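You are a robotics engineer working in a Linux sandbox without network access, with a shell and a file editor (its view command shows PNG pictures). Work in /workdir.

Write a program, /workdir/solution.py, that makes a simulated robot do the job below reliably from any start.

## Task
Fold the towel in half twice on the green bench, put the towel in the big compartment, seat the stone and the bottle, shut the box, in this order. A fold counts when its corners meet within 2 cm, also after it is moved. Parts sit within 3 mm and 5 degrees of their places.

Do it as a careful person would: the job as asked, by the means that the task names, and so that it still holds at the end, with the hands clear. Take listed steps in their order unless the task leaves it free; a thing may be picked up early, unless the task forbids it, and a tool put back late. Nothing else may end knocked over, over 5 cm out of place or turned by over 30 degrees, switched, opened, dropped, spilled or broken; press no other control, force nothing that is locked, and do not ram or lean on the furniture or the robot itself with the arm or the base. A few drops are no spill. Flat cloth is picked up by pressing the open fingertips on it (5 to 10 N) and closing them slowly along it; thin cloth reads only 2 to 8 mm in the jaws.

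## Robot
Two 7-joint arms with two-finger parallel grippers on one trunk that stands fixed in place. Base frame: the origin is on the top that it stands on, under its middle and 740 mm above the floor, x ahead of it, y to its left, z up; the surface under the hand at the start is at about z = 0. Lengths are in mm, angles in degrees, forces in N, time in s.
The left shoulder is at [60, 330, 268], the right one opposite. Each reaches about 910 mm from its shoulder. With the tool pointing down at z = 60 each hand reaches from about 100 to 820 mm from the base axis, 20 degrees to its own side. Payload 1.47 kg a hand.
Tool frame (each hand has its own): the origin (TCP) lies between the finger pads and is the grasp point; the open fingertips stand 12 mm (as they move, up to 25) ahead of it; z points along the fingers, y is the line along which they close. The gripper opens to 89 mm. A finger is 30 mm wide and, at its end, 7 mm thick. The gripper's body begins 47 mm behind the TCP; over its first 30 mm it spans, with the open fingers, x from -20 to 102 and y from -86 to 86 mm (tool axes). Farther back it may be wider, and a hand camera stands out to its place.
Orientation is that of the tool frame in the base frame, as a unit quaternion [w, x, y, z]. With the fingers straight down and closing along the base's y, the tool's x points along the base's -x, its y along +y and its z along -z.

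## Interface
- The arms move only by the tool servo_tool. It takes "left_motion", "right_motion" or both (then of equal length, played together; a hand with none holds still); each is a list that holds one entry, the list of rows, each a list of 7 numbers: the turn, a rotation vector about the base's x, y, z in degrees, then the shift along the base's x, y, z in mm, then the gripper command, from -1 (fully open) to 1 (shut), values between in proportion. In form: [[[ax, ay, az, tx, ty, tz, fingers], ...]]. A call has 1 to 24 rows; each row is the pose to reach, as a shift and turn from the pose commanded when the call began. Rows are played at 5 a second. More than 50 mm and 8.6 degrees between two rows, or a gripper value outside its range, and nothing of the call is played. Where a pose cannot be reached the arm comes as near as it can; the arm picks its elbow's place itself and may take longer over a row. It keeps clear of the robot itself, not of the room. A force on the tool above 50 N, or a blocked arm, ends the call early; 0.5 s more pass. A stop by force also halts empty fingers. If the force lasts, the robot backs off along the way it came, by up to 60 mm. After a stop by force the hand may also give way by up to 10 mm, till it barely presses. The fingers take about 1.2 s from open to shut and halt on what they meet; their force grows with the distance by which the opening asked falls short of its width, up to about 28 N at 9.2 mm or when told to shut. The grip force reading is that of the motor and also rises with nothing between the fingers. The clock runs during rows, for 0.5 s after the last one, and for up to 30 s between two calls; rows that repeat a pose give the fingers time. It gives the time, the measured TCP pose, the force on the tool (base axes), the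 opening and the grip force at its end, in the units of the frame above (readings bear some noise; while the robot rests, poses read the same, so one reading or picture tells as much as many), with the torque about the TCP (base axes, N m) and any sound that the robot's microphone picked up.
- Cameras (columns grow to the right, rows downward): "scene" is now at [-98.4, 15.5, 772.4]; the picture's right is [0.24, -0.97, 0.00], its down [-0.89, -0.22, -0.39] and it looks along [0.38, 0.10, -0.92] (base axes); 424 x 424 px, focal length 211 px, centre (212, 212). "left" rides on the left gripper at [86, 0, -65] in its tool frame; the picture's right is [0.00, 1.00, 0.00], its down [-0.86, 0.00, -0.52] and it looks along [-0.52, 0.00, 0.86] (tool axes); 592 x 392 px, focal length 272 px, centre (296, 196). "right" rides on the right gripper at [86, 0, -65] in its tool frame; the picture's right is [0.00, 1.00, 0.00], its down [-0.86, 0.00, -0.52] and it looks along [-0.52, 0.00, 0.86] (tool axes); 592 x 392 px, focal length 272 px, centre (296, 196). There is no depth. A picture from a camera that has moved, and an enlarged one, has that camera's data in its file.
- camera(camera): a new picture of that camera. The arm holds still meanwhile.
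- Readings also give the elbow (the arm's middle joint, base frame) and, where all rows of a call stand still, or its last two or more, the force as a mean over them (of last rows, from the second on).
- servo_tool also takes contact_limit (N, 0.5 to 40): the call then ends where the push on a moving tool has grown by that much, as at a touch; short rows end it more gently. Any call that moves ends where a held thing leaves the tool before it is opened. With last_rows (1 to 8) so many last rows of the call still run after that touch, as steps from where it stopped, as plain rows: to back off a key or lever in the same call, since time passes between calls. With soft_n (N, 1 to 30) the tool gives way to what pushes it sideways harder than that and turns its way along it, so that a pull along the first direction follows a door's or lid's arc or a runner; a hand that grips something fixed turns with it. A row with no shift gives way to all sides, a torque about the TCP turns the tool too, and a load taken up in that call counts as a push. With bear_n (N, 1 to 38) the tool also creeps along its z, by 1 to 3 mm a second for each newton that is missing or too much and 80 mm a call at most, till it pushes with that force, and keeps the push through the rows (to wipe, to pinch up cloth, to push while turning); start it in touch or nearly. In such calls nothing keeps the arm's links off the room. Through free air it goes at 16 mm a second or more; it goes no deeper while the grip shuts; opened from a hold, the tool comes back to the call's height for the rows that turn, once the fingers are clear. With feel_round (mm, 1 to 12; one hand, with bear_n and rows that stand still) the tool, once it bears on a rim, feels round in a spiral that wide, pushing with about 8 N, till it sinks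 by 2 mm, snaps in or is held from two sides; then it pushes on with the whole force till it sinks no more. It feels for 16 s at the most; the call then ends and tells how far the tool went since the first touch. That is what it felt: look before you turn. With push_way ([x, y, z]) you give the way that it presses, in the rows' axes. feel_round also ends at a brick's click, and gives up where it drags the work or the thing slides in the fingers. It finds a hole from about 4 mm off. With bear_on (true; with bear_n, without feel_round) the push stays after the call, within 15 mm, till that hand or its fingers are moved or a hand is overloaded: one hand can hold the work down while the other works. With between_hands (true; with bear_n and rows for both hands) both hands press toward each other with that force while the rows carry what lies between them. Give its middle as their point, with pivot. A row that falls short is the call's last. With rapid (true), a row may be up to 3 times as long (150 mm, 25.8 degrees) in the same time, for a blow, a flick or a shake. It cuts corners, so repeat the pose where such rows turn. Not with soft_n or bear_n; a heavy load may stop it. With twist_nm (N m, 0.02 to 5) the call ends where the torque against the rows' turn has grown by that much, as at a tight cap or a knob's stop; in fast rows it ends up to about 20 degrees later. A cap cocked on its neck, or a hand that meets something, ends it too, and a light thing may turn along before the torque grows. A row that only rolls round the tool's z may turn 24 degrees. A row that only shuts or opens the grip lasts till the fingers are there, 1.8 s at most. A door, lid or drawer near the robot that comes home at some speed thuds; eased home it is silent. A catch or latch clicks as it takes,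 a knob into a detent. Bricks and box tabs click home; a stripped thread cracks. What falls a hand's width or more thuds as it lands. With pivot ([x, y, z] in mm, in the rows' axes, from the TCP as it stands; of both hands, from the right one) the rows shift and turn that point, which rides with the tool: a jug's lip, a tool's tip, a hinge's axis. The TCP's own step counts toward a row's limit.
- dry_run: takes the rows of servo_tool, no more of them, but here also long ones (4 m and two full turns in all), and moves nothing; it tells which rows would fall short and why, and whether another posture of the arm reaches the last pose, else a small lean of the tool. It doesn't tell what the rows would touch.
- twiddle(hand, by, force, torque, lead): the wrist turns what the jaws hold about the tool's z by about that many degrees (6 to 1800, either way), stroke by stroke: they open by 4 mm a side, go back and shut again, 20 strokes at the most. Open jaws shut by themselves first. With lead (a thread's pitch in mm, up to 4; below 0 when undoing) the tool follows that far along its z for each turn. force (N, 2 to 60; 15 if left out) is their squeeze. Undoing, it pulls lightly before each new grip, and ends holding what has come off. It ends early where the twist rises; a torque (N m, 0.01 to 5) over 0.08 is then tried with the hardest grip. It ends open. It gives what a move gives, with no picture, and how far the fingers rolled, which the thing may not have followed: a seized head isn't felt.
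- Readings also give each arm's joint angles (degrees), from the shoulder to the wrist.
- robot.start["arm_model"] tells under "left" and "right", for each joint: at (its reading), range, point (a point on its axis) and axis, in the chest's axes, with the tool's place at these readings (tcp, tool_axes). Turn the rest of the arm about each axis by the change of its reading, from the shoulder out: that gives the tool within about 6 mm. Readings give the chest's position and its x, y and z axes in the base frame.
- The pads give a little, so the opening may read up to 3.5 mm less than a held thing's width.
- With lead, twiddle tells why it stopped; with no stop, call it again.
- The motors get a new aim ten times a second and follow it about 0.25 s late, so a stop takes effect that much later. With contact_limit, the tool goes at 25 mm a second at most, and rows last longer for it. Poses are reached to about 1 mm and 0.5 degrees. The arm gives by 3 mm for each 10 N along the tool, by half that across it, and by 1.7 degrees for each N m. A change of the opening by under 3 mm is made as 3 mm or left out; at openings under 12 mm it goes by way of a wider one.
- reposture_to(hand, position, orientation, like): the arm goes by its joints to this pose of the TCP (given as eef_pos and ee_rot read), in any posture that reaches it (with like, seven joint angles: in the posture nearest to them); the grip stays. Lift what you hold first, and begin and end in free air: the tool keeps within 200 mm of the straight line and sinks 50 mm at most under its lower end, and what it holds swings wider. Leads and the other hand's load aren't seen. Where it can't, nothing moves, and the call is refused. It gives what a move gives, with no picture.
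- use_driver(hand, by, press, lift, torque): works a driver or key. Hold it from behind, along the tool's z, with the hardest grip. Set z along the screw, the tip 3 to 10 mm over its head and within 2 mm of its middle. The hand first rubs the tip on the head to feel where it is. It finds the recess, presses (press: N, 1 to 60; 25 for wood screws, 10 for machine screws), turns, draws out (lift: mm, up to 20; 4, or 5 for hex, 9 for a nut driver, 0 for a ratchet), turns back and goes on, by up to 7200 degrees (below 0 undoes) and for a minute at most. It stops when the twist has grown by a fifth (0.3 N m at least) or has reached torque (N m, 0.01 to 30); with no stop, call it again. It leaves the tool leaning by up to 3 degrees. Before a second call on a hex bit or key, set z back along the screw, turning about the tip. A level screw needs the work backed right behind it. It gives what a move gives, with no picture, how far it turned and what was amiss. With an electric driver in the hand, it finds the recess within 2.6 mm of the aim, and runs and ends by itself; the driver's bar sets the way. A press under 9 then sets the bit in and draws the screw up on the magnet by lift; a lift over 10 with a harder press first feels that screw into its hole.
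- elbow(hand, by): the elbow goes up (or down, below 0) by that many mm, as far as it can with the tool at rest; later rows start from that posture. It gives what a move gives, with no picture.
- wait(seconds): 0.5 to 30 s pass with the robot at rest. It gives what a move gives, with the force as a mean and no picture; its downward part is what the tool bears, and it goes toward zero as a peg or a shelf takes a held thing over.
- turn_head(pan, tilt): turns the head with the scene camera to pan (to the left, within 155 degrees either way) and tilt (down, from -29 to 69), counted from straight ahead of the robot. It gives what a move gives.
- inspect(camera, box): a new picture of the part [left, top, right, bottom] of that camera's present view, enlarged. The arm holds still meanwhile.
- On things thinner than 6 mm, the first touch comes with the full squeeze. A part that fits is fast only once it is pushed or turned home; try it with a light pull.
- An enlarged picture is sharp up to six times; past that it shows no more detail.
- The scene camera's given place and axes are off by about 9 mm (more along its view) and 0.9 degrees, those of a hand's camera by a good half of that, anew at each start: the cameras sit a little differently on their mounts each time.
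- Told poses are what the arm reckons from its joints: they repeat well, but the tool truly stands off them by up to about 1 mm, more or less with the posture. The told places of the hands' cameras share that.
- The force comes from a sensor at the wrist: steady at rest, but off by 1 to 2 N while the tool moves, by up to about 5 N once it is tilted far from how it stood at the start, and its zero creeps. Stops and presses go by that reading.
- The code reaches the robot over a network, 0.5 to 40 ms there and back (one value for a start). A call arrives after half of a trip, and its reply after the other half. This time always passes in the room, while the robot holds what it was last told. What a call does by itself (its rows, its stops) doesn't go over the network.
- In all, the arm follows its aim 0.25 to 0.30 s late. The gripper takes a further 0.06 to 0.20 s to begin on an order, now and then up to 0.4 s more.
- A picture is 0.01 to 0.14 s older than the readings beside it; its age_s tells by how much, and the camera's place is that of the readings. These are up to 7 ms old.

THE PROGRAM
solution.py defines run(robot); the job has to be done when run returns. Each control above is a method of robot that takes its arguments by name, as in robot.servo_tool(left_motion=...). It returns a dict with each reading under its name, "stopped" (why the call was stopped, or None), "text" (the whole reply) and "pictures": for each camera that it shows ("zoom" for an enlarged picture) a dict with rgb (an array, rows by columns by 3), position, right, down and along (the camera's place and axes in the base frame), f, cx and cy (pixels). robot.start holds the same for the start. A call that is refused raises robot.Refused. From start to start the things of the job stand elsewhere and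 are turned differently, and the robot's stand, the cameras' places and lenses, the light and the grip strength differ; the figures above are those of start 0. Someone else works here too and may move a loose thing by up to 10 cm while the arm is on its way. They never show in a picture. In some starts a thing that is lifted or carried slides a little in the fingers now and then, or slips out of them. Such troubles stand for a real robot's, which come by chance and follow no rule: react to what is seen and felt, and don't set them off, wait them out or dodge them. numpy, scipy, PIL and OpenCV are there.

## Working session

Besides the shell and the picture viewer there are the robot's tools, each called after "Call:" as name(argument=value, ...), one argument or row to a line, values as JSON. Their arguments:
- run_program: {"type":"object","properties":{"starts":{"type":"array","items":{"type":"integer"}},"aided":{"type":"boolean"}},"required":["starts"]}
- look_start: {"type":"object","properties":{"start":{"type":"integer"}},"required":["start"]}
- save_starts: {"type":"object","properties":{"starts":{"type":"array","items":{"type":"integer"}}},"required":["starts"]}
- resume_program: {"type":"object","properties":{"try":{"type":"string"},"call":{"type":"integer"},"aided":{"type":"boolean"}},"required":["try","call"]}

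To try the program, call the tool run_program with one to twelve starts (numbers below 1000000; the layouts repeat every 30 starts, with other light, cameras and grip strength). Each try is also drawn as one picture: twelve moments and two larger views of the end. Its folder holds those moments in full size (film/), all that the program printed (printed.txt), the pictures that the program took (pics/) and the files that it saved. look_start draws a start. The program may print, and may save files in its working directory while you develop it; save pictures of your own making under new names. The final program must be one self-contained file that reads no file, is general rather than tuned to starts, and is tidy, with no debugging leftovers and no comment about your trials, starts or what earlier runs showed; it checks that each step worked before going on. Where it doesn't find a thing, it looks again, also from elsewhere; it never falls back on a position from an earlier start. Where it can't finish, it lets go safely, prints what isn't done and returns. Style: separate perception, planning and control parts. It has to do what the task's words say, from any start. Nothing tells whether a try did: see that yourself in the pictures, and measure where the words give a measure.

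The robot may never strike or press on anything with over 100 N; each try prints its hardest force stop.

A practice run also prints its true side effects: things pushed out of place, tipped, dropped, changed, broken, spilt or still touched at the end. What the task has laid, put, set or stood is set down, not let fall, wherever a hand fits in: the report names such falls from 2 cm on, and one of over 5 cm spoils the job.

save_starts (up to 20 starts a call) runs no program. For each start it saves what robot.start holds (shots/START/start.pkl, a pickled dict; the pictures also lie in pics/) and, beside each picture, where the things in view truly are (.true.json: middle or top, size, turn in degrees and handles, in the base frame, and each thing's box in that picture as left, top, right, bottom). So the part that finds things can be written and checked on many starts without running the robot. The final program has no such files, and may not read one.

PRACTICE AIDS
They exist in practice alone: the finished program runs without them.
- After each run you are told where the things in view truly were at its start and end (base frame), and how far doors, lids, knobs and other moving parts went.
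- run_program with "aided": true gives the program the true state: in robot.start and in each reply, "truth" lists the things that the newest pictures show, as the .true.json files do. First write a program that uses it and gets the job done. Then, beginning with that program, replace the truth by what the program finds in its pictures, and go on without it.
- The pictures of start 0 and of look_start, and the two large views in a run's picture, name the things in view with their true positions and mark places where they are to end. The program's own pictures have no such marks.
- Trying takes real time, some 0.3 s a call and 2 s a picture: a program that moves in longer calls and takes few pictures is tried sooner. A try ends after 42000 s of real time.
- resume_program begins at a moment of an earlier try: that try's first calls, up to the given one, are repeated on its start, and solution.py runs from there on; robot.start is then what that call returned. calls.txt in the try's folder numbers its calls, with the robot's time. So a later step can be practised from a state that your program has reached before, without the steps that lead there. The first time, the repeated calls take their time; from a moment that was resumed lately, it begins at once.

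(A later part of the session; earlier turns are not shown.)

View /workdir/dev/m.png

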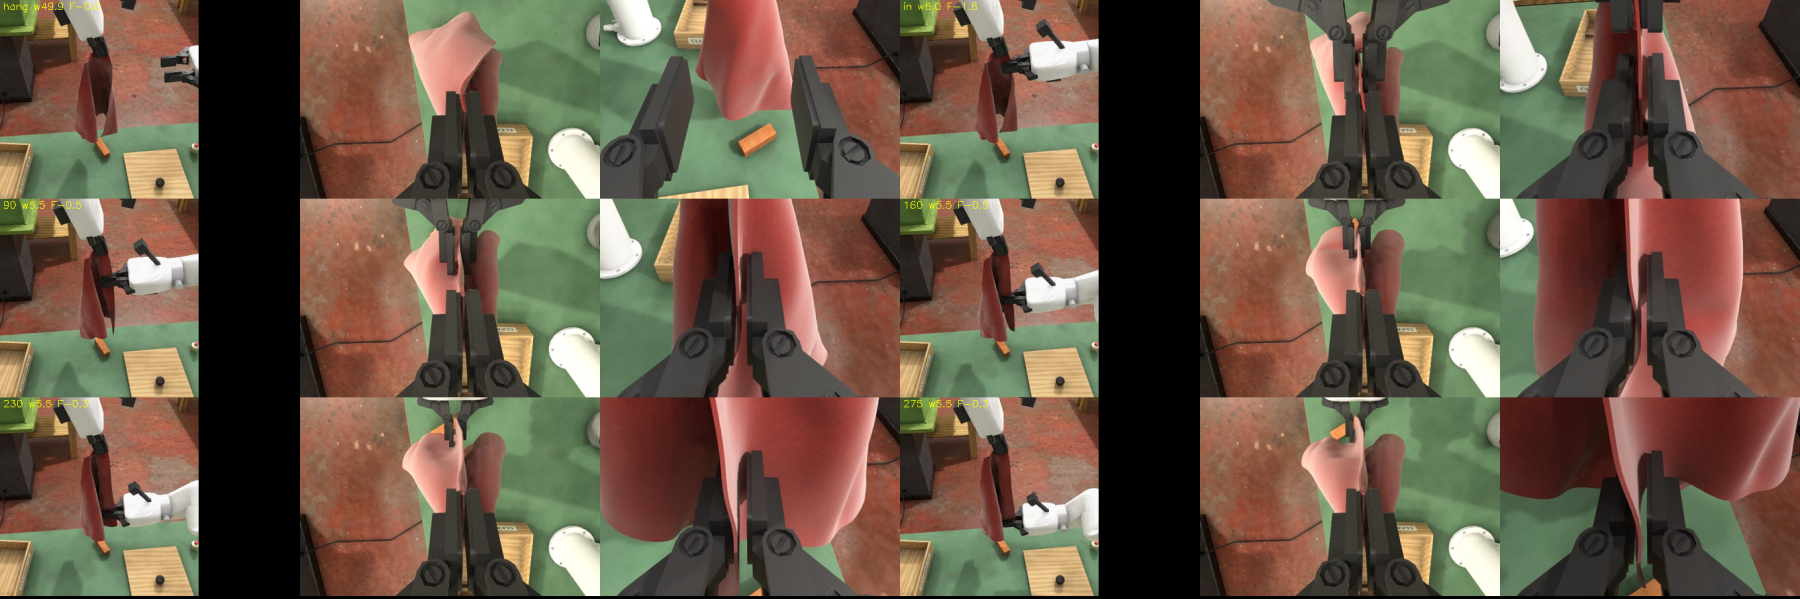

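```bash
cd /workdir && ls runs/153_start5/s*.pkl; cat > dev/e50.py <<'E'
def run(robot):
    try:
        place, _ = restore(robot, '153_start5/s013.pkl'); arms = place.arms; A, B = 'left', 'right'
        arms.opening[A] = 0.; arms.grip({B: 0.}); H = hand_pose(A, TOP, 20)
        def at(y, z, roll=0., w=3.):
            ax = H.axes @ turn(0, roll); return {A: Pose(H.outward([0, y, 24.5 + z]) - tip_length(w) * ax[:, 2], ax)}
        def shot(tag): snap(place, A, [226, 150, 366, 290], f'{tag} w{arms.width(A):.1f}'); print(tag, H.inward(KK()[3]) - [0, 0, 24.5])
        shot('bite'); arms.grip({A: 50.}, 4); shot('open')
        safe(place, at(0, -25, w=50)); shot('up'); safe(place, at(0, 5, w=50)); arms.grip({A: 0.}, 8); shot('regrip')
        arms.grip({A: 50.}, 4); shot('open'); arms.wait(20.); shot('later')
    except Exception: print(traceback.format_exc()[-400:])
E
python3 dev/build.py dev/tail.py dev/res.py dev/e42.py dev/e44.py dev/e49.py dev/e50.py
```

```text
runs/153_start5/s013.pkl
```

Call:
resume_program(
  try="153_start5",
  call=80,
  aided=true,
)

```text
start 5: the program ran to its end; ended at 169 s after 14 calls; force stops 0; side effects: none; picture: runs/154_start5/film.png
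truly, at the start (base frame, mm): towel middle [252.0, 42.0, 18.0], its own corners [[270.0, 50.0, 1.0], [282.0, 113.0, 26.0], [289.0, 98.0, 42.0], [212.0, -70.0, 1.0]], 26% lying open; green bench top [150.0, 38.0, 0.0], turned 96.0 degrees; big compartment top [295.0, 355.0, 6.0], turned -2.0 degrees; cleaning kit box middle [296.0, 386.0, 31.0], turned -2.0 degrees; oilstone middle [411.0, -6.0, 13.0], turned 30.0 degrees; dropper bottle middle [412.0, -352.0, 23.0], turned 126.0 degrees; kit box lid middle [335.0, -181.0, 20.0], turned 96.0 degrees
truly, at the end (base frame, mm): towel middle [384.0, 14.0, 19.0], its own corners [[354.0, -14.0, 6.0], [457.0, 66.0, 3.0], [303.0, 78.0, 10.0], [291.0, -45.0, 1.0]], 24% lying open; green bench top [150.0, 38.0, 0.0], turned 96.0 degrees; big compartment top [295.0, 355.0, 6.0], turned -2.0 degrees; cleaning kit box middle [296.0, 386.0, 31.0], turned -2.0 degrees; oilstone middle [411.0, -6.0, 13.0], turned 30.0 degrees; dropper bottle middle [412.0, -352.0, 23.0], turned 126.0 degrees; kit box lid middle [272.0, -200.0, 20.0], turned 97.0 degrees
bite [12.6 -0.   0.3]
open [-114.7   99.   446.7]
up [-114.7   99.   446.7]
regrip [-114.7   99.   446.7]
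open [-114.7   99.   446.7]
later [-114.7   99.   446.7]
```

```bash
cd /workdir && python3 dev/cs.py 154
```

```text
(no output)
```

View /workdir/dev/m.png

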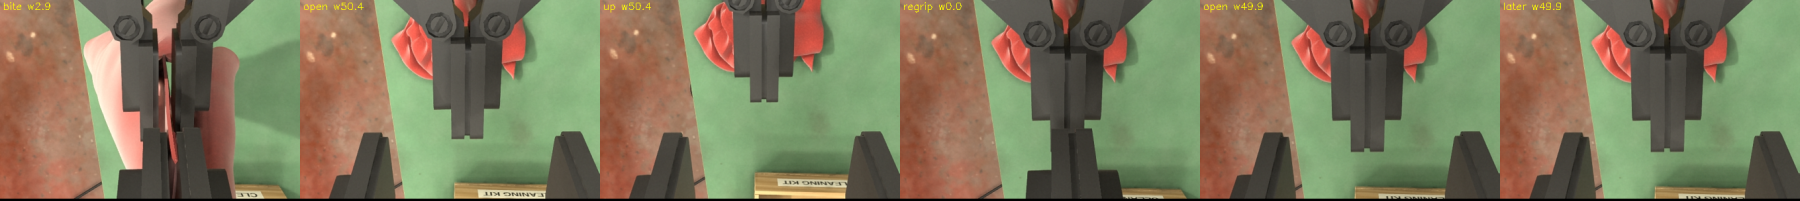

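```bash
cd /workdir && cat runs/154_start5/log.txt; tail -16 runs/154_start5/calls.txt | cut -c1-170; python3 -c "
import pickle,glob
for f in sorted(glob.glob('runs/154_start5/v*.pkl')): d=pickle.load(open(f,'rb')); print(f[-8:],[d['tool'][h][2] for h in ('left','right')])"
```

```text
[3 138s] STOP servo_tool stopped in row 2 (right hand): the held thing left the tool; the commanded pose is now the measured one
79 132.7 s inspect
80 132.8 s inspect
81 138.4 s servo_tool
82 138.4 s inspect
83 139.4 s servo_tool
84 140.6 s servo_tool
85 140.6 s inspect
86 141.8 s servo_tool
87 141.8 s inspect
88 143.0 s servo_tool
89 145.6 s servo_tool
90 145.6 s inspect
91 148.0 s servo_tool
92 148.0 s inspect
93 168.5 s wait
94 168.5 s inspect
v002.pkl [2.9, 6.5]
v005.pkl [50.4, 0.0]
v007.pkl [50.4, 0.0]
v010.pkl [0.0, 0.0]
v012.pkl [49.9, 0.0]
v014.pkl [49.9, 0.0]
```

```bash
cd /workdir && sed -i "s/arms.grip({B: 0.}); H/arms.play({B: [arms.aim[B]] * 6}, {B: 0.}); print(arms.width(B)); H/" dev/e50.py && python3 dev/build.py dev/tail.py dev/res.py dev/e42.py dev/e44.py dev/e49.py dev/e50.py
```

```text
(no output)
```

Call:
resume_program(
  try="153_start5",
  call=80,
  aided=true,
)

```text
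start 5: the program ran to its end; ended at 171 s after 14 calls; force stops 0; side effects: none; picture: runs/155_start5/film.png
truly, at the start (base frame, mm): towel middle [252.0, 42.0, 18.0], its own corners [[270.0, 50.0, 1.0], [282.0, 113.0, 26.0], [289.0, 98.0, 42.0], [212.0, -70.0, 1.0]], 26% lying open; green bench top [150.0, 38.0, 0.0], turned 96.0 degrees; big compartment top [295.0, 355.0, 6.0], turned -2.0 degrees; cleaning kit box middle [296.0, 386.0, 31.0], turned -2.0 degrees; oilstone middle [411.0, -6.0, 13.0], turned 30.0 degrees; dropper bottle middle [412.0, -352.0, 23.0], turned 126.0 degrees; kit box lid middle [335.0, -181.0, 20.0], turned 96.0 degrees
truly, at the end (base frame, mm): towel middle [387.0, 15.0, 19.0], its own corners [[354.0, -9.0, 10.0], [454.0, 66.0, 3.0], [322.0, 79.0, 2.0], [297.0, -31.0, 1.0]], 23% lying open; green bench top [150.0, 38.0, 0.0], turned 96.0 degrees; big compartment top [295.0, 355.0, 6.0], turned -2.0 degrees; cleaning kit box middle [296.0, 386.0, 31.0], turned -2.0 degrees; dropper bottle middle [412.0, -352.0, 23.0], turned 126.0 degrees; kit box lid middle [272.0, -200.0, 20.0], turned 97.0 degrees
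6.5
bite [12.6 -0.   0.3]
open [-127.9   93.   441.9]
up [-127.9   93.   441.9]
regrip [-127.9   93.   441.9]
open [-127.9   93.   441.9]
later [-127.9   93.   441.9]
```

```bash
cd /workdir && python3 dev/cs.py 155
```

```text
(no output)
```

View /workdir/dev/m.png

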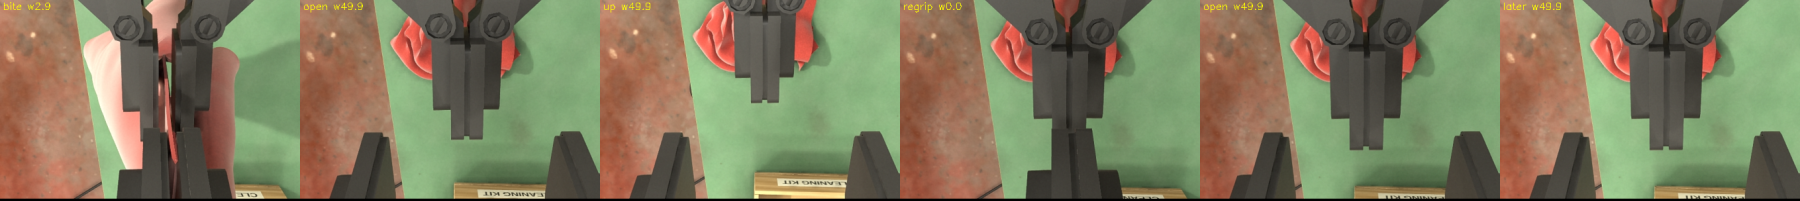

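```bash
cd /workdir && cat runs/155_start5/log.txt; cat > dev/e50.py <<'E'
def run(robot):
    try:
        place, _ = restore(robot, '153_start5/s013.pkl'); arms = place.arms; A, B = 'left', 'right'
        arms.opening[A] = 0.
        def rep(tag): print(tag, arms.width(B), arms.reply[B + '_gripper_force'], arms.force(A), arms.force(B), arms.reply['time']); snap(place, B, [226, 190, 366, 330], tag)
        rep('start')
        arms.play({B: [arms.aim[B]] * 6}, {B: 0.}); print(arms.reply['text'][:300]); rep('shut'); arms.wait(2.); rep('wait')
        arms.grip({B: 20.}, 4); rep('20'); arms.play({B: [arms.aim[B]] * 6}, {B: 0.}); rep('shut')
        arms.grip({B: 14.}, 4); safe(place, {B: arms.aim[B].shifted(-12 * UP)}); arms.play({B: [arms.aim[B]] * 6}, {B: 0.}); rep('shut lower')
    except Exception: print(traceback.format_exc()[-400:])
E
python3 dev/build.py dev/tail.py dev/res.py dev/e42.py dev/e44.py dev/e49.py dev/e50.py
```

```text
[3 139s] STOP servo_tool stopped in row 1 (right hand): the held thing left the tool; the commanded pose is now the measured one
```

Call:
resume_program(
  try="153_start5",
  call=80,
  aided=true,
)

```text
start 5: the program ran to its end; ended at 155 s after 13 calls; force stops 0; side effects: shop towel is still touched; picture: runs/156_start5/film.png
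truly, at the start (base frame, mm): towel middle [252.0, 42.0, 18.0], its own corners [[270.0, 50.0, 1.0], [282.0, 113.0, 26.0], [289.0, 98.0, 42.0], [212.0, -70.0, 1.0]], 26% lying open; green bench top [150.0, 38.0, 0.0], turned 96.0 degrees; big compartment top [295.0, 355.0, 6.0], turned -2.0 degrees; cleaning kit box middle [296.0, 386.0, 31.0], turned -2.0 degrees; oilstone middle [411.0, -6.0, 13.0], turned 30.0 degrees; dropper bottle middle [412.0, -352.0, 23.0], turned 126.0 degrees; kit box lid middle [335.0, -181.0, 20.0], turned 96.0 degrees
truly, at the end (base frame, mm): towel middle [393.0, 21.0, 267.0], its own corners [[396.0, -97.0, 201.0], [445.0, 62.0, 73.0], [340.0, 84.0, 210.0], [390.0, -12.0, 465.0]], 15% lying open; green bench top [150.0, 38.0, 0.0], turned 96.0 degrees; big compartment top [295.0, 355.0, 6.0], turned -2.0 degrees; cleaning kit box middle [296.0, 386.0, 31.0], turned -2.0 degrees; oilstone middle [411.0, -6.0, 13.0], turned 30.0 degrees; dropper bottle middle [412.0, -352.0, 23.0], turned 126.0 degrees; kit box lid middle [272.0, -200.0, 20.0], turned 97.0 degrees
start 6.5 3.2 [-0.2  0.2 -1.9] [0.  0.2 0.8] 132.8
time: 139.4
left_eef_pos: [390.0, 8.0, 483.1]
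left_ee_rot: [0.123, 0.697, -0.696, 0.12]
left_wrist_force: [-0.4, -0.1, -1.9]
left_mean force: [-0.25, -0.13, -1.92]
left_moment: [-0.08, -0.04, 0.02]
left_grip_width: 2.9
left_gripper_force: 3.6
left_joint angles: [35.5, -8.4, 0.3, 88.7, 16.1, 88.1, -5
shut 6.5 3.2 [-0.4 -0.1 -1.9] [-0.1  0.3  0.9] 139.4
wait 6.5 3.7 [-0.1 -0.1 -1.9] [0.  0.3 0.9] 141.9
20 20.4 0.0 [-0.1  0.3 -0.8] [-0.2 -0.3 -0.3] 143.5
shut 1.7 23.6 [-0.2  0.3 -1.1] [-0.3  0.   0. ] 145.9
shut lower 1.9 2.7 [-0.2  0.6 -0.8] [-0.2 -0.5 -0.4] 155.1
```

```bash
cd /workdir && python3 dev/cs.py 156
```

```text
(no output)
```

View /workdir/dev/m.png

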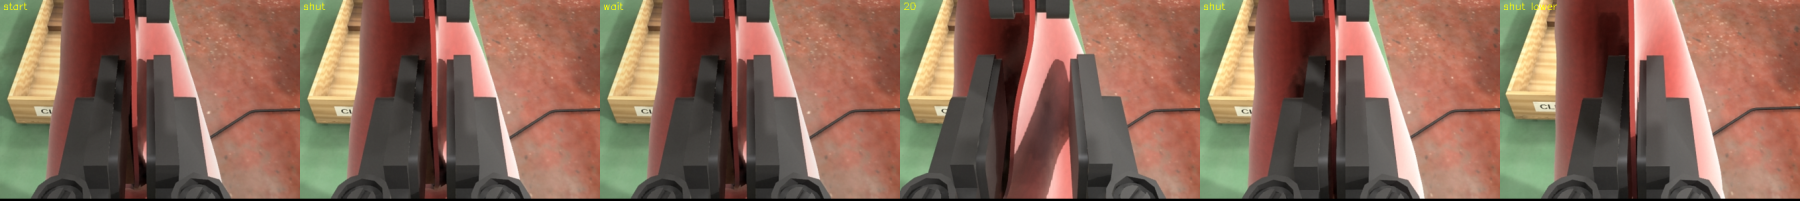

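```bash
cd /workdir && cat > dev/e50.py <<'E'
def clamp(arms, h): arms.grip({h: 20.}, 3); arms.play({h: [arms.aim[h]] * 2}, {h: 0.}, lenient=True); print('clamp', arms.width(h), arms.reply[h + '_gripper_force'])
def run(robot):
    try:
        place, _ = restore(robot, '153_start5/s013.pkl'); arms = place.arms; A, B = 'left', 'right'
        arms.opening[A] = 0.; clamp(arms, B); H = hand_pose(A, TOP, 20)
        def at(y, z, roll=0., w=3.):
            ax = H.axes @ turn(0, roll); return {A: Pose(H.outward([0, y, 24.5 + z]) - tip_length(w) * ax[:, 2], ax)}
        def shot(tag): snap(place, B, [216, 100, 376, 260], f'{tag} w{arms.width(A):.1f}'); print(tag, H.inward(KK()[3]) - [0, 0, 24.5], _S['calls'])
        shot('bite'); arms.grip({A: 60.}, 4); shot('open')
        safe(place, at(0, 5, w=60)); arms.grip({A: 12.}, 8); shot('12'); arms.grip({A: 0.}, 3); shot('regrip')
        arms.grip({A: 60.}, 4); shot('open'); arms.wait(20.); shot('later')
    except Exception: print(traceback.format_exc()[-400:])
E
python3 dev/build.py dev/tail.py dev/res.py dev/e42.py dev/e44.py dev/e49.py dev/e50.py
```

```text
(no output)
```

Call:
resume_program(
  try="153_start5",
  call=80,
  aided=true,
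)

```text
start 5: the program ran to its end; ended at 177 s after 14 calls; force stops 0; side effects: shop towel is still touched; picture: runs/157_start5/film.png
truly, at the start (base frame, mm): towel middle [252.0, 42.0, 18.0], its own corners [[270.0, 50.0, 1.0], [282.0, 113.0, 26.0], [289.0, 98.0, 42.0], [212.0, -70.0, 1.0]], 26% lying open; green bench top [150.0, 38.0, 0.0], turned 96.0 degrees; big compartment top [295.0, 355.0, 6.0], turned -2.0 degrees; cleaning kit box middle [296.0, 386.0, 31.0], turned -2.0 degrees; oilstone middle [411.0, -6.0, 13.0], turned 30.0 degrees; dropper bottle middle [412.0, -352.0, 23.0], turned 126.0 degrees; kit box lid middle [335.0, -181.0, 20.0], turned 96.0 degrees
truly, at the end (base frame, mm): towel middle [387.0, 10.0, 258.0], its own corners [[342.0, -48.0, 199.0], [404.0, 64.0, 67.0], [418.0, -17.0, 172.0], [378.0, -31.0, 444.0]], 15% lying open; green bench top [150.0, 38.0, 0.0], turned 96.0 degrees; big compartment top [295.0, 355.0, 6.0], turned -2.0 degrees; cleaning kit box middle [296.0, 386.0, 31.0], turned -2.0 degrees; oilstone middle [411.0, -6.0, 13.0], turned 30.0 degrees; dropper bottle middle [412.0, -352.0, 23.0], turned 126.0 degrees; kit box lid middle [272.0, -200.0, 20.0], turned 97.0 degrees
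clamp 1.7 22.4
bite [13.  -0.  -0.6] 3
open [20.2 24.  14.8] 5
12 [26.1  4.  15.9] 8
regrip [22.8 -4.  22.1] 10
open [23.7 12.  25.6] 12
later [23.7 12.  25.6] 14
```

```bash
cd /workdir && python3 dev/cs.py 157
```

```text
(no output)
```

View /workdir/dev/m.png

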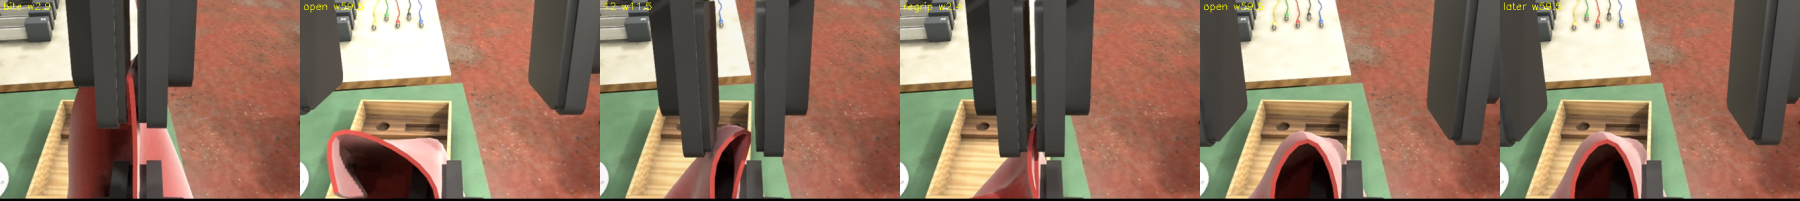

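```bash
cd /workdir && python3 - <<'E'
import pickle,glob,cv2,numpy as np
ims=[]
for f in sorted(glob.glob('runs/153_start5/v*.pkl')):
    d=pickle.load(open(f,'rb'))
    if d['cam']=='scene' and d['pic']['f']>300:
        im=np.asarray(d['pic']['rgb']).astype(np.uint8); h,w=im.shape[:2]; print(f,im.shape,d['pic']['f']); ims.append(cv2.resize(im[int(h*.15):int(h*.8),int(w*.3):int(w*.8)],(400,520),interpolation=cv2.INTER_CUBIC))
cv2.imwrite('dev/m.png',np.hstack([ims[i] for i in (0,2,4,5)])[...,::-1])
E
cat src/b_view.py
```

```text
runs/153_start5/v014.pkl (424, 424, 3) 524.6
runs/153_start5/v019.pkl (424, 424, 3) 524.6
runs/153_start5/v024.pkl (424, 424, 3) 524.6
runs/153_start5/v028.pkl (424, 424, 3) 524.6
runs/153_start5/v032.pkl (424, 424, 3) 524.6
runs/153_start5/v036.pkl (424, 424, 3) 524.6


# ======================================================================================
# Perception: cameras and colours
# ======================================================================================

class View:
    """One picture with its camera. `mount` corrects the told camera pose: a shift and a turn in its own axes."""

    def __init__(self, picture, mount, bench_tint=None):
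        self.rgb = np.asarray(picture["rgb"], np.float32)
        self.linear = self.rgb ** 2 / 255
        self.greenness = self.linear[..., 1] - self.linear[..., 0]
        self.focal = float(picture["f"])
        self.middle = np.array([picture["cx"], picture["cy"]], float) - 0.5
        axes = np.array([picture["right"], picture["down"], picture["along"]], float).T
        self.told = Pose(np.array(picture["position"], float), Rotation.from_matrix(axes).as_matrix())
        self.pose = self.told.then(Pose(mount[:3], turn_matrix(mount[3:])))
        logs = np.log(cv2.GaussianBlur(self.rgb, (0, 0), 0.6) + 4.0)
        colours = np.stack([logs[..., 0] - logs[..., 1], logs[..., 1] - logs[..., 2], logs.mean(-1)], -1)
        self.bench_tint = self._bench_tint(colours, bench_tint)
        self.colours = colours - self.bench_tint

    @staticmethod
    def _bench_tint(colours, earlier):
        green = (colours[..., 0] < -0.15) & (colours[..., 1] > 0.08) & (colours[..., 1] < 0.45) & (colours[..., 2] > 3.5)
        if green.mean() > 0.03:
            return np.median(colours[green], axis=0)
        return np.array([-0.28, 0.27, 4.6], np.float32) if earlier is None else earlier

    def mounted(self, mount):
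        view = copy.copy(self)
        view.pose = self.told.then(Pose(mount[:3], turn_matrix(mount[3:])))
        return view

    def project(self, points):
        local = self.pose.inward(points)
        depth = np.where(local[..., 2:] > 1.0, local[..., 2:], 1e-3)
        return self.middle + self.focal * local[..., :2] / depth

    def rays(self, pixels):
        flat = (np.asarray(pixels, float) - self.middle) / self.focal
        return unit(np.concatenate([flat, np.ones(flat.shape[:-1] + (1,))], -1) @ self.pose.axes.T)

    def on_plane(self, pixels, z):
        rays = self.rays(pixels)
        return self.pose.point + rays * (z - self.pose.point[2]) / np.minimum(rays[..., 2:], -1e-3)

    def holds(self, pixels, border=1.0):
        size = np.array(self.rgb.shape[1::-1]) - 1
        return ((pixels >= border) & (pixels <= size - border)).all(-1)

    def sample(self, image, pixels, outside=0.0):
        pixels = np.clip(pixels, -1e4, 1e4).astype(np.float32)
        sheet = pixels.reshape(-1, pixels.shape[-2], 2)
        values = cv2.remap(np.asarray(image, np.float32), sheet, None, cv2.INTER_LINEAR,
                           borderMode=cv2.BORDER_CONSTANT, borderValue=(outside,) * 3)
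        return values.reshape(pixels.shape[:-1] + np.shape(image)[2:])

    def pixel_size(self, point):
        return self.pose.inward(point)[..., 2] / self.focal

    def material(self, name):
        """Mask of a material, told by its colour against that of the bench top."""
        red, yellow, light = np.moveaxis(self.colours, -1, 0)
        if name == "bench":
            return (red < 0.14) & (np.abs(yellow) < 0.2)
        if name == "towel":
            return (red > 0.42) & (yellow < -0.04 + 0.1 * (red - 0.9).clip(0)) & (light > -1.7)
        if name == "wood":
            return (red > 0.3) & (red < 0.62) & (yellow > -0.02) & (light > -1.0)
        if name == "stone":
            return (red > 0.58) & (yellow > 0.09) & (light > -1.2)
        if name == "dark":
            return (light < -0.75) & (red > 0.1) & (red < 0.7)
        if name == "finger":
            return ndimage.binary_opening((red > 0.1) & (red < 0.45) & (light < -0.3), iterations=3)
        if name == "grey":
            return (red > 0.14) & (red < 0.42) & (yellow < -0.1)
        return (red > 0.14) & (red < 0.44) & (yellow < 0.03) & (light > -0.1)


class Grid:
    """Square cells on a level plane, for looking at the bench from straight above."""

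    def __init__(self, centre, half_size, cell):
        self.cell = cell
        self.origin = np.asarray(centre, float)[:2] - half_size
        counts = np.ceil(2 * np.broadcast_to(half_size, 2) / cell).astype(int) + 1
        self.points = self.place(np.stack(np.meshgrid(np.arange(counts[0]), np.arange(counts[1])), -1))

    def place(self, cells):
        return self.origin + np.asarray(cells, float) * self.cell

    def cells(self, points):
        return (np.asarray(points, float)[..., :2] - self.origin) / self.cell

    def show(self, view, image, z, outside=0.0):
        return view.sample(image, view.project(at_height(self.points, z)), outside)

    def read(self, image, points, outside=0.0):
        cells = self.cells(points)
        return ndimage.map_coordinates(np.asarray(image, float), [cells[..., 1], cells[..., 0]], order=1, cval=outside)
```

View /workdir/dev/m.png

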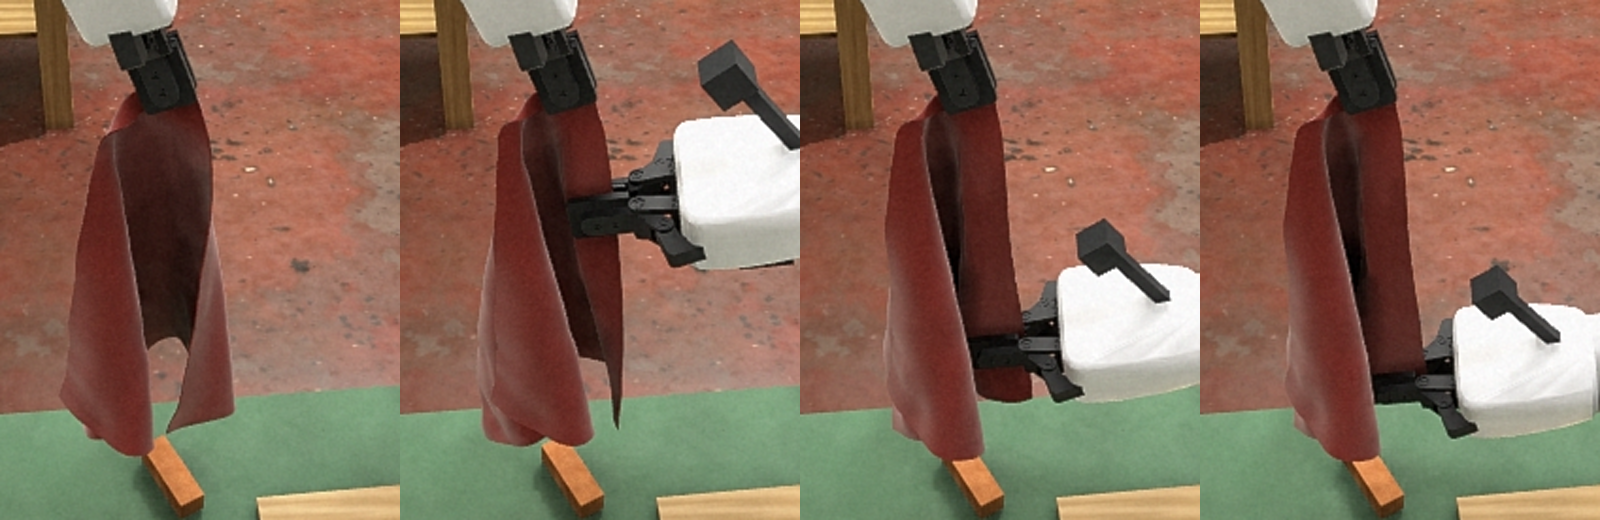

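```bash
cd /workdir/dev && cat views.py; cat > tr1.py <<'E'
from views import *
def patch(v,tool,s=3):
    z,x=np.meshgrid(np.arange(45,-75,-1/s),np.arange(55,-45,-1/s)); P=tool.outward(np.stack([x,0*x,z],-1))
    im=v.sample(v.rgb,v.project(P)); im=(255*(im.clip(0,255)/255)**.6).astype(np.uint8)
    for zz in (24.5,-47): cv2.line(im,(int((45-zz)*s),0),(int((45-zz)*s),300),(0,255,255),1)
    cv2.line(im,(0,40*s),(20,40*s),(0,255,255),1); return im
if __name__=='__main__':
  ims=[]
  for f,h in [(f'153_start5/v0{n}.pkl','right') for n in (19,24,28,32,36)]+[(f'132_start{s}',None) for s in range(10)]:
    if h is None:
        f=[g for g in sorted(glob.glob(f'/workdir/runs/{f}/v*.pkl'))][-2][14:]
    d=pickle.load(open('/workdir/runs/'+f,'rb')); v=load('/workdir/runs/'+f); h=h or min(HANDS,key=lambda h:d['tool'][h][0][2])
    ims.append(patch(v,Pose(*d['tool'][h][:2])))
  save(ims,5)
E
python3 tr1.py
```

```text
from truth import *
import pickle,glob,sys,os
np.set_printoptions(precision=2,suppress=True,linewidth=200)
def load(f):
    d=pickle.load(open(f,'rb')); v=View(d['pic'],d['mount']); v.d=d
    v.truth={t['name']:t for t in d['truth'] or []}
    v.tool={h:Pose(np.array(p),np.array(a)) for h,(p,a,w) in d['tool'].items()}; v.width={h:w for h,(p,a,w) in d['tool'].items()}
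    v.cam=d['cam']; v.file=f
    return v
def run_views(r):
    return [load(f) for f in sorted(glob.glob(f'/workdir/runs/{r}/v*.pkl'))]
def true_thing(v,n):
    t=v.truth.get(NAMES[n])
    return t and Thing(n,standing(t['centre'],t['yaw'],t['centre'][2]-t['size'][2]/2))
def save(ims,cols=3,out='/workdir/dev/m.png'):
    h=max(i.shape[0] for i in ims); w=max(i.shape[1] for i in ims)
    ims=[np.pad(i,((0,h-i.shape[0]),(0,w-i.shape[1]),(0,0))) for i in ims]
    while len(ims)%cols: ims.append(np.zeros_like(ims[0]))
    cv2.imwrite(out,np.vstack([np.hstack(ims[i:i+cols]) for i in range(0,len(ims),cols)])[...,::-1])
```

View /workdir/dev/m.png

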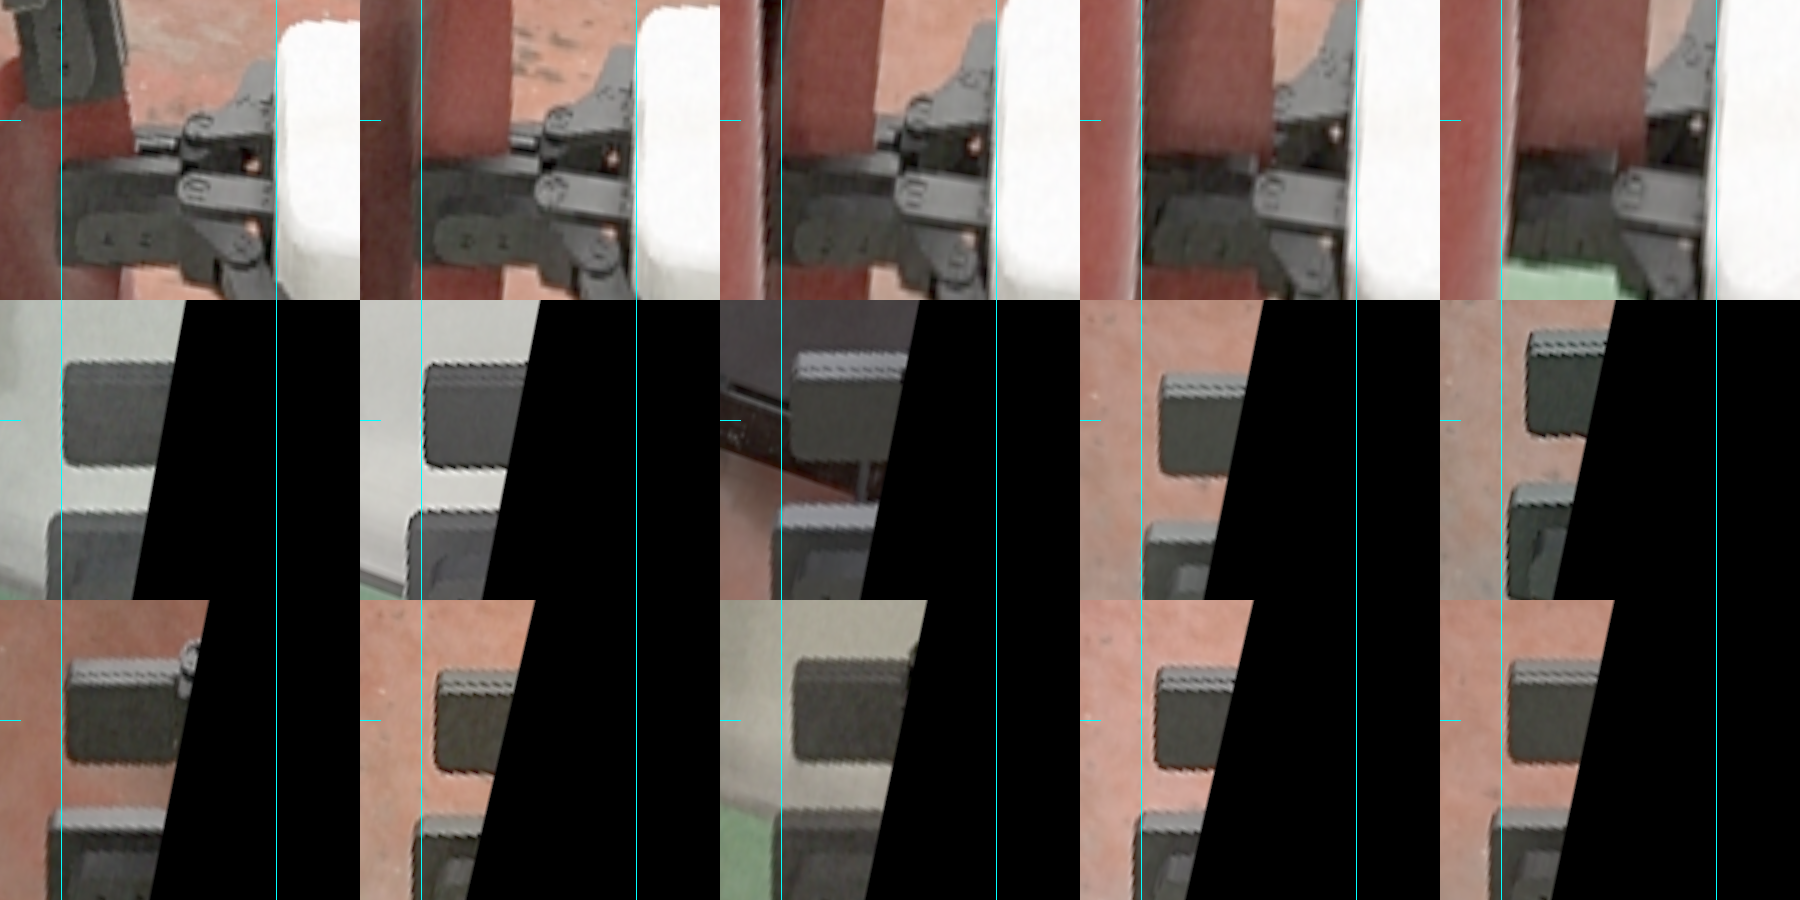

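```bash
cd /workdir && ls && ls src dev && wc -l src/* && cat dev/res.py dev/tail.py
```

```text
dev
pics
runs
shots
solution.py
src
src_v1
src_v2
start0
dev:
__pycache__
air0.py
all.py
bite.py
bite2.py
build.py
calib.py
calib2.py
calib3.py
calib4.py
cat.py
chk.py
cloth.py
colors.py
course9.pkl
cs.py
cu.py
data
e1.py
e10.py
e11.py
e12.py
e2.py
e20.py
e21.py
e22.py
e23.py
e24.py
e3.py
e30.py
e31.py
e32.py
e33.py
e34.py
e35.py
e36.py
e37.py
e38.py
e39.py
e4.py
e40.py
e41.py
e42.py
e43.py
e44.py
e45.py
e46.py
e47.py
e48.py
e49.py
e5.py
e50.py
e6.py
e7.py
e8.py
e9.py
ed.py
edge1.py
fake.py
feas.py
fl.py
heap.py
hk.py
iklog.pkl
iktest.py
kn.py
last.sh
lg.sh
lib.py
logs.sh
m.png
m1.png
m2.png
maps.png
maps.py
maps2.py
mont.py
off.py
p1.py
p2.py
queue.json
res.py
rigid.py
sc1.py
seen.py
sh.py
show.py
side.py
space.py
st1.py
st2.py
st3.py
stow.py
survey.py
survey0.png
survey1.png
sv.py
t1.py
t2.py
t3.py
t4.py
t5.py
t6.py
tail.py
towels.png
tr0.py
tr1.py
truth.py
tw0.py
tw1.py
tw2.py
views.py
x1.py
x2.py
xl2.py
xlib.py
zz.py

src:
a_head.py
b_view.py
c_edges.py
d_towel.py
e_arm.py
f_route.py
g_parts.py
g_strokes.py
h_control.py
i_parts.py
j_folder.py
   250 src/a_head.py
   103 src/b_view.py
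   285 src/c_edges.py
   161 src/d_towel.py
   142 src/e_arm.py
    99 src/f_route.py
   142 src/g_parts.py
   542 src/g_strokes.py
   370 src/h_control.py
   191 src/i_parts.py
   305 src/j_folder.py
  2590 total
import os, json, fcntl
def pop_variant():
    with open('/workdir/dev/queue.json', 'r+') as f:
        fcntl.flock(f, fcntl.LOCK_EX); q = json.load(f); v = q.pop(0); f.seek(0); f.truncate(); json.dump(q, f)
    return v
def restore(robot, path):
    d = pickle.load(open('/workdir/runs/' + path, 'rb'))
    place = _S['place'] = Workplace(Spy(robot))
    place.bench, place.wall = Rect(**d['bench']), d['wall']
    place.things = {n: Thing(n, Pose(**p)) for n, p in d['things'].items()}
    place.eyes.mounts = d['mounts']
    for t in robot.start.get('truth') or []: _S['truth'][t['name']] = t
    return place, d.get('stroke') and (Stroke(**{k: v for k, v in d['stroke'][0].items() if k in Stroke.__dataclass_fields__}), d['stroke'][1])
def keep(place, stroke=None, station=None):
    pickle.dump(dict(bench=vars(place.bench), wall=place.wall, things={n: vars(t.pose) for n, t in place.things.items()}, mounts=place.eyes.mounts, stroke=stroke and (vars(stroke), station)), open(f"s{_S['calls']:03d}.pkl", 'wb'))
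def KK(): return np.array(_S['truth']['towel']['own_corners'], float)
def tw(tag, frame=None, out=print):
    t = _S['truth'].get('towel'); K = KK(); D = norm(K[:, None] - K)
    L = K if frame is None else np.c_[Rect(frame[:2], frame[2], (0, 0)).inward(K), K[:, 2]]
    out(tag, 'top', int(t['top_z']), str(L.round().astype(int).tolist()).replace(' ', ''), *np.sort(D[np.triu_indices(4, 1)]).round().astype(int)[[1, 5]])
FILM = []
NCOL = 6
def snap(place, hand, box=None, tag=""):
    r = place.arms.robot
    out = r.inspect(camera=hand, box=box) if box else r.camera(camera=hand)
    im = np.ascontiguousarray(list(out['pictures'].values())[0]['rgb']).astype(np.uint8)
    im = cv2.resize(im, (int(im.shape[1] * 300 / im.shape[0]), 300), interpolation=cv2.INTER_AREA)
    cv2.putText(im, tag, (4, 14), 0, 0.5, (255, 255, 0)); FILM.append(im)
    ims = FILM + [np.zeros_like(FILM[0])] * (-len(FILM) % NCOL * (len(FILM) > NCOL)); w = max(i.shape[1] for i in ims)
    ims = [np.pad(i, ((0, 0), (0, w - i.shape[1]), (0, 0))) for i in ims]
    cv2.imwrite('strip.png', np.vstack([np.hstack(ims[i:i + NCOL]) for i in range(0, len(ims), NCOL)])[..., ::-1])
import sys, time, pickle, traceback, functools
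np.set_printoptions(precision=1, suppress=True, linewidth=220)
_S = dict(t0=time.time(), truth={}, n=0, place=None, calls=0)
def note(*a):
    p = _S['place']
    with open('log.txt', 'a') as f: print(f"[{_S['calls']} {p.arms.reply['time'] if p else 0:.0f}s]", *[round(float(x), 2) if isinstance(x, (float, np.floating)) else x for x in a], file=f)
class Spy:
    def __init__(s, r): s.r = r; s.start = r.start; s.Refused = r.Refused
    def __getattr__(s, k):
        def call(**kw):
            _S['calls'] += 1
            out = getattr(s.r, k)(**kw)
            for t in out.get('truth') or []: _S['truth'][t['name']] = t
            if out['stopped'] and 'as much as' not in out['stopped']: note('STOP', k, out['stopped'])
            for l in out['text'].split('\n'):
                if 'sound' in l or 'thud' in l or 'heard' in l or 'reach' in l: note('TEXT', l)
            if k in ('camera', 'inspect'):
                p = _S['place']; pic = list(out['pictures'].values())[0]; m = p.eyes.mounts[kw['camera']]
                pickle.dump(dict(pic=pic, cam=kw['camera'], mount=np.median(m, 0) if m else np.zeros(6), truth=out.get('truth'), tool={h: (p.arms.pose(h).point, p.arms.pose(h).axes, p.arms.width(h)) for h in HANDS}), open(f"v{_S['calls']:03d}.pkl", 'wb'))
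                pk = _S.get('packer')
                if pk and pk.name and out.get('truth'):
                    t = [t for t in out['truth'] if t['name'] == NAMES[pk.name]]
                    if t:
                        t = t[0]; c = pk.held.pose.outward([0, 0, t['size'][2] / 2])
                        note('INHAND', pk.name, (np.array(t['centre']) - c) @ p.arms.pose(pk.hand).axes, 'yaw', 0 if pk.name == 'bottle' else wrap(t['yaw'] - pk.held.yaw, 180), 'tilt', t['tilt'], 'w', p.arms.width(pk.hand))
            return out
        return call
NAMES = {'box': 'cleaning kit box', 'lid': 'kit box lid', 'stone': 'oilstone', 'bottle': 'dropper bottle'}
def brief(x):
    if isinstance(x, Thing): return f"{x.name}@{x.pose.point} {x.yaw:.1f}{'' if x.upright else ' lying'}"
    if isinstance(x, Carry): return f"carry {x.hand} to {x.goal.point} worth {x.worth:.0f}"
    if isinstance(x, (tuple, list)): return '(' + ','.join(brief(y) for y in x) + ')'
    if isinstance(x, (float, np.floating)): return f'{x:.2f}'
    if isinstance(x, (str, int, bool, np.bool_, np.ndarray)) or x is None: return str(x)
    return '.'
def trace(owner, name):
    f = owner[name] if isinstance(owner, dict) else getattr(owner, name)
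    @functools.wraps(f)
    def g(*a, **k):
        t = time.process_time(); out = f(*a, **k); note(name, *[x for x in a if isinstance(x, str)], '->', brief(out), f'cpu {time.process_time()-t:.1f}'); return out
    owner.__setitem__(name, g) if isinstance(owner, dict) else setattr(owner, name, g)
def _init(s, *a):
    Exception.__init__(s, *a); note('TROUBLE', *a); _S.setdefault('troubles', []).append(str(a[0])[:60])
Trouble.__init__ = _init
```

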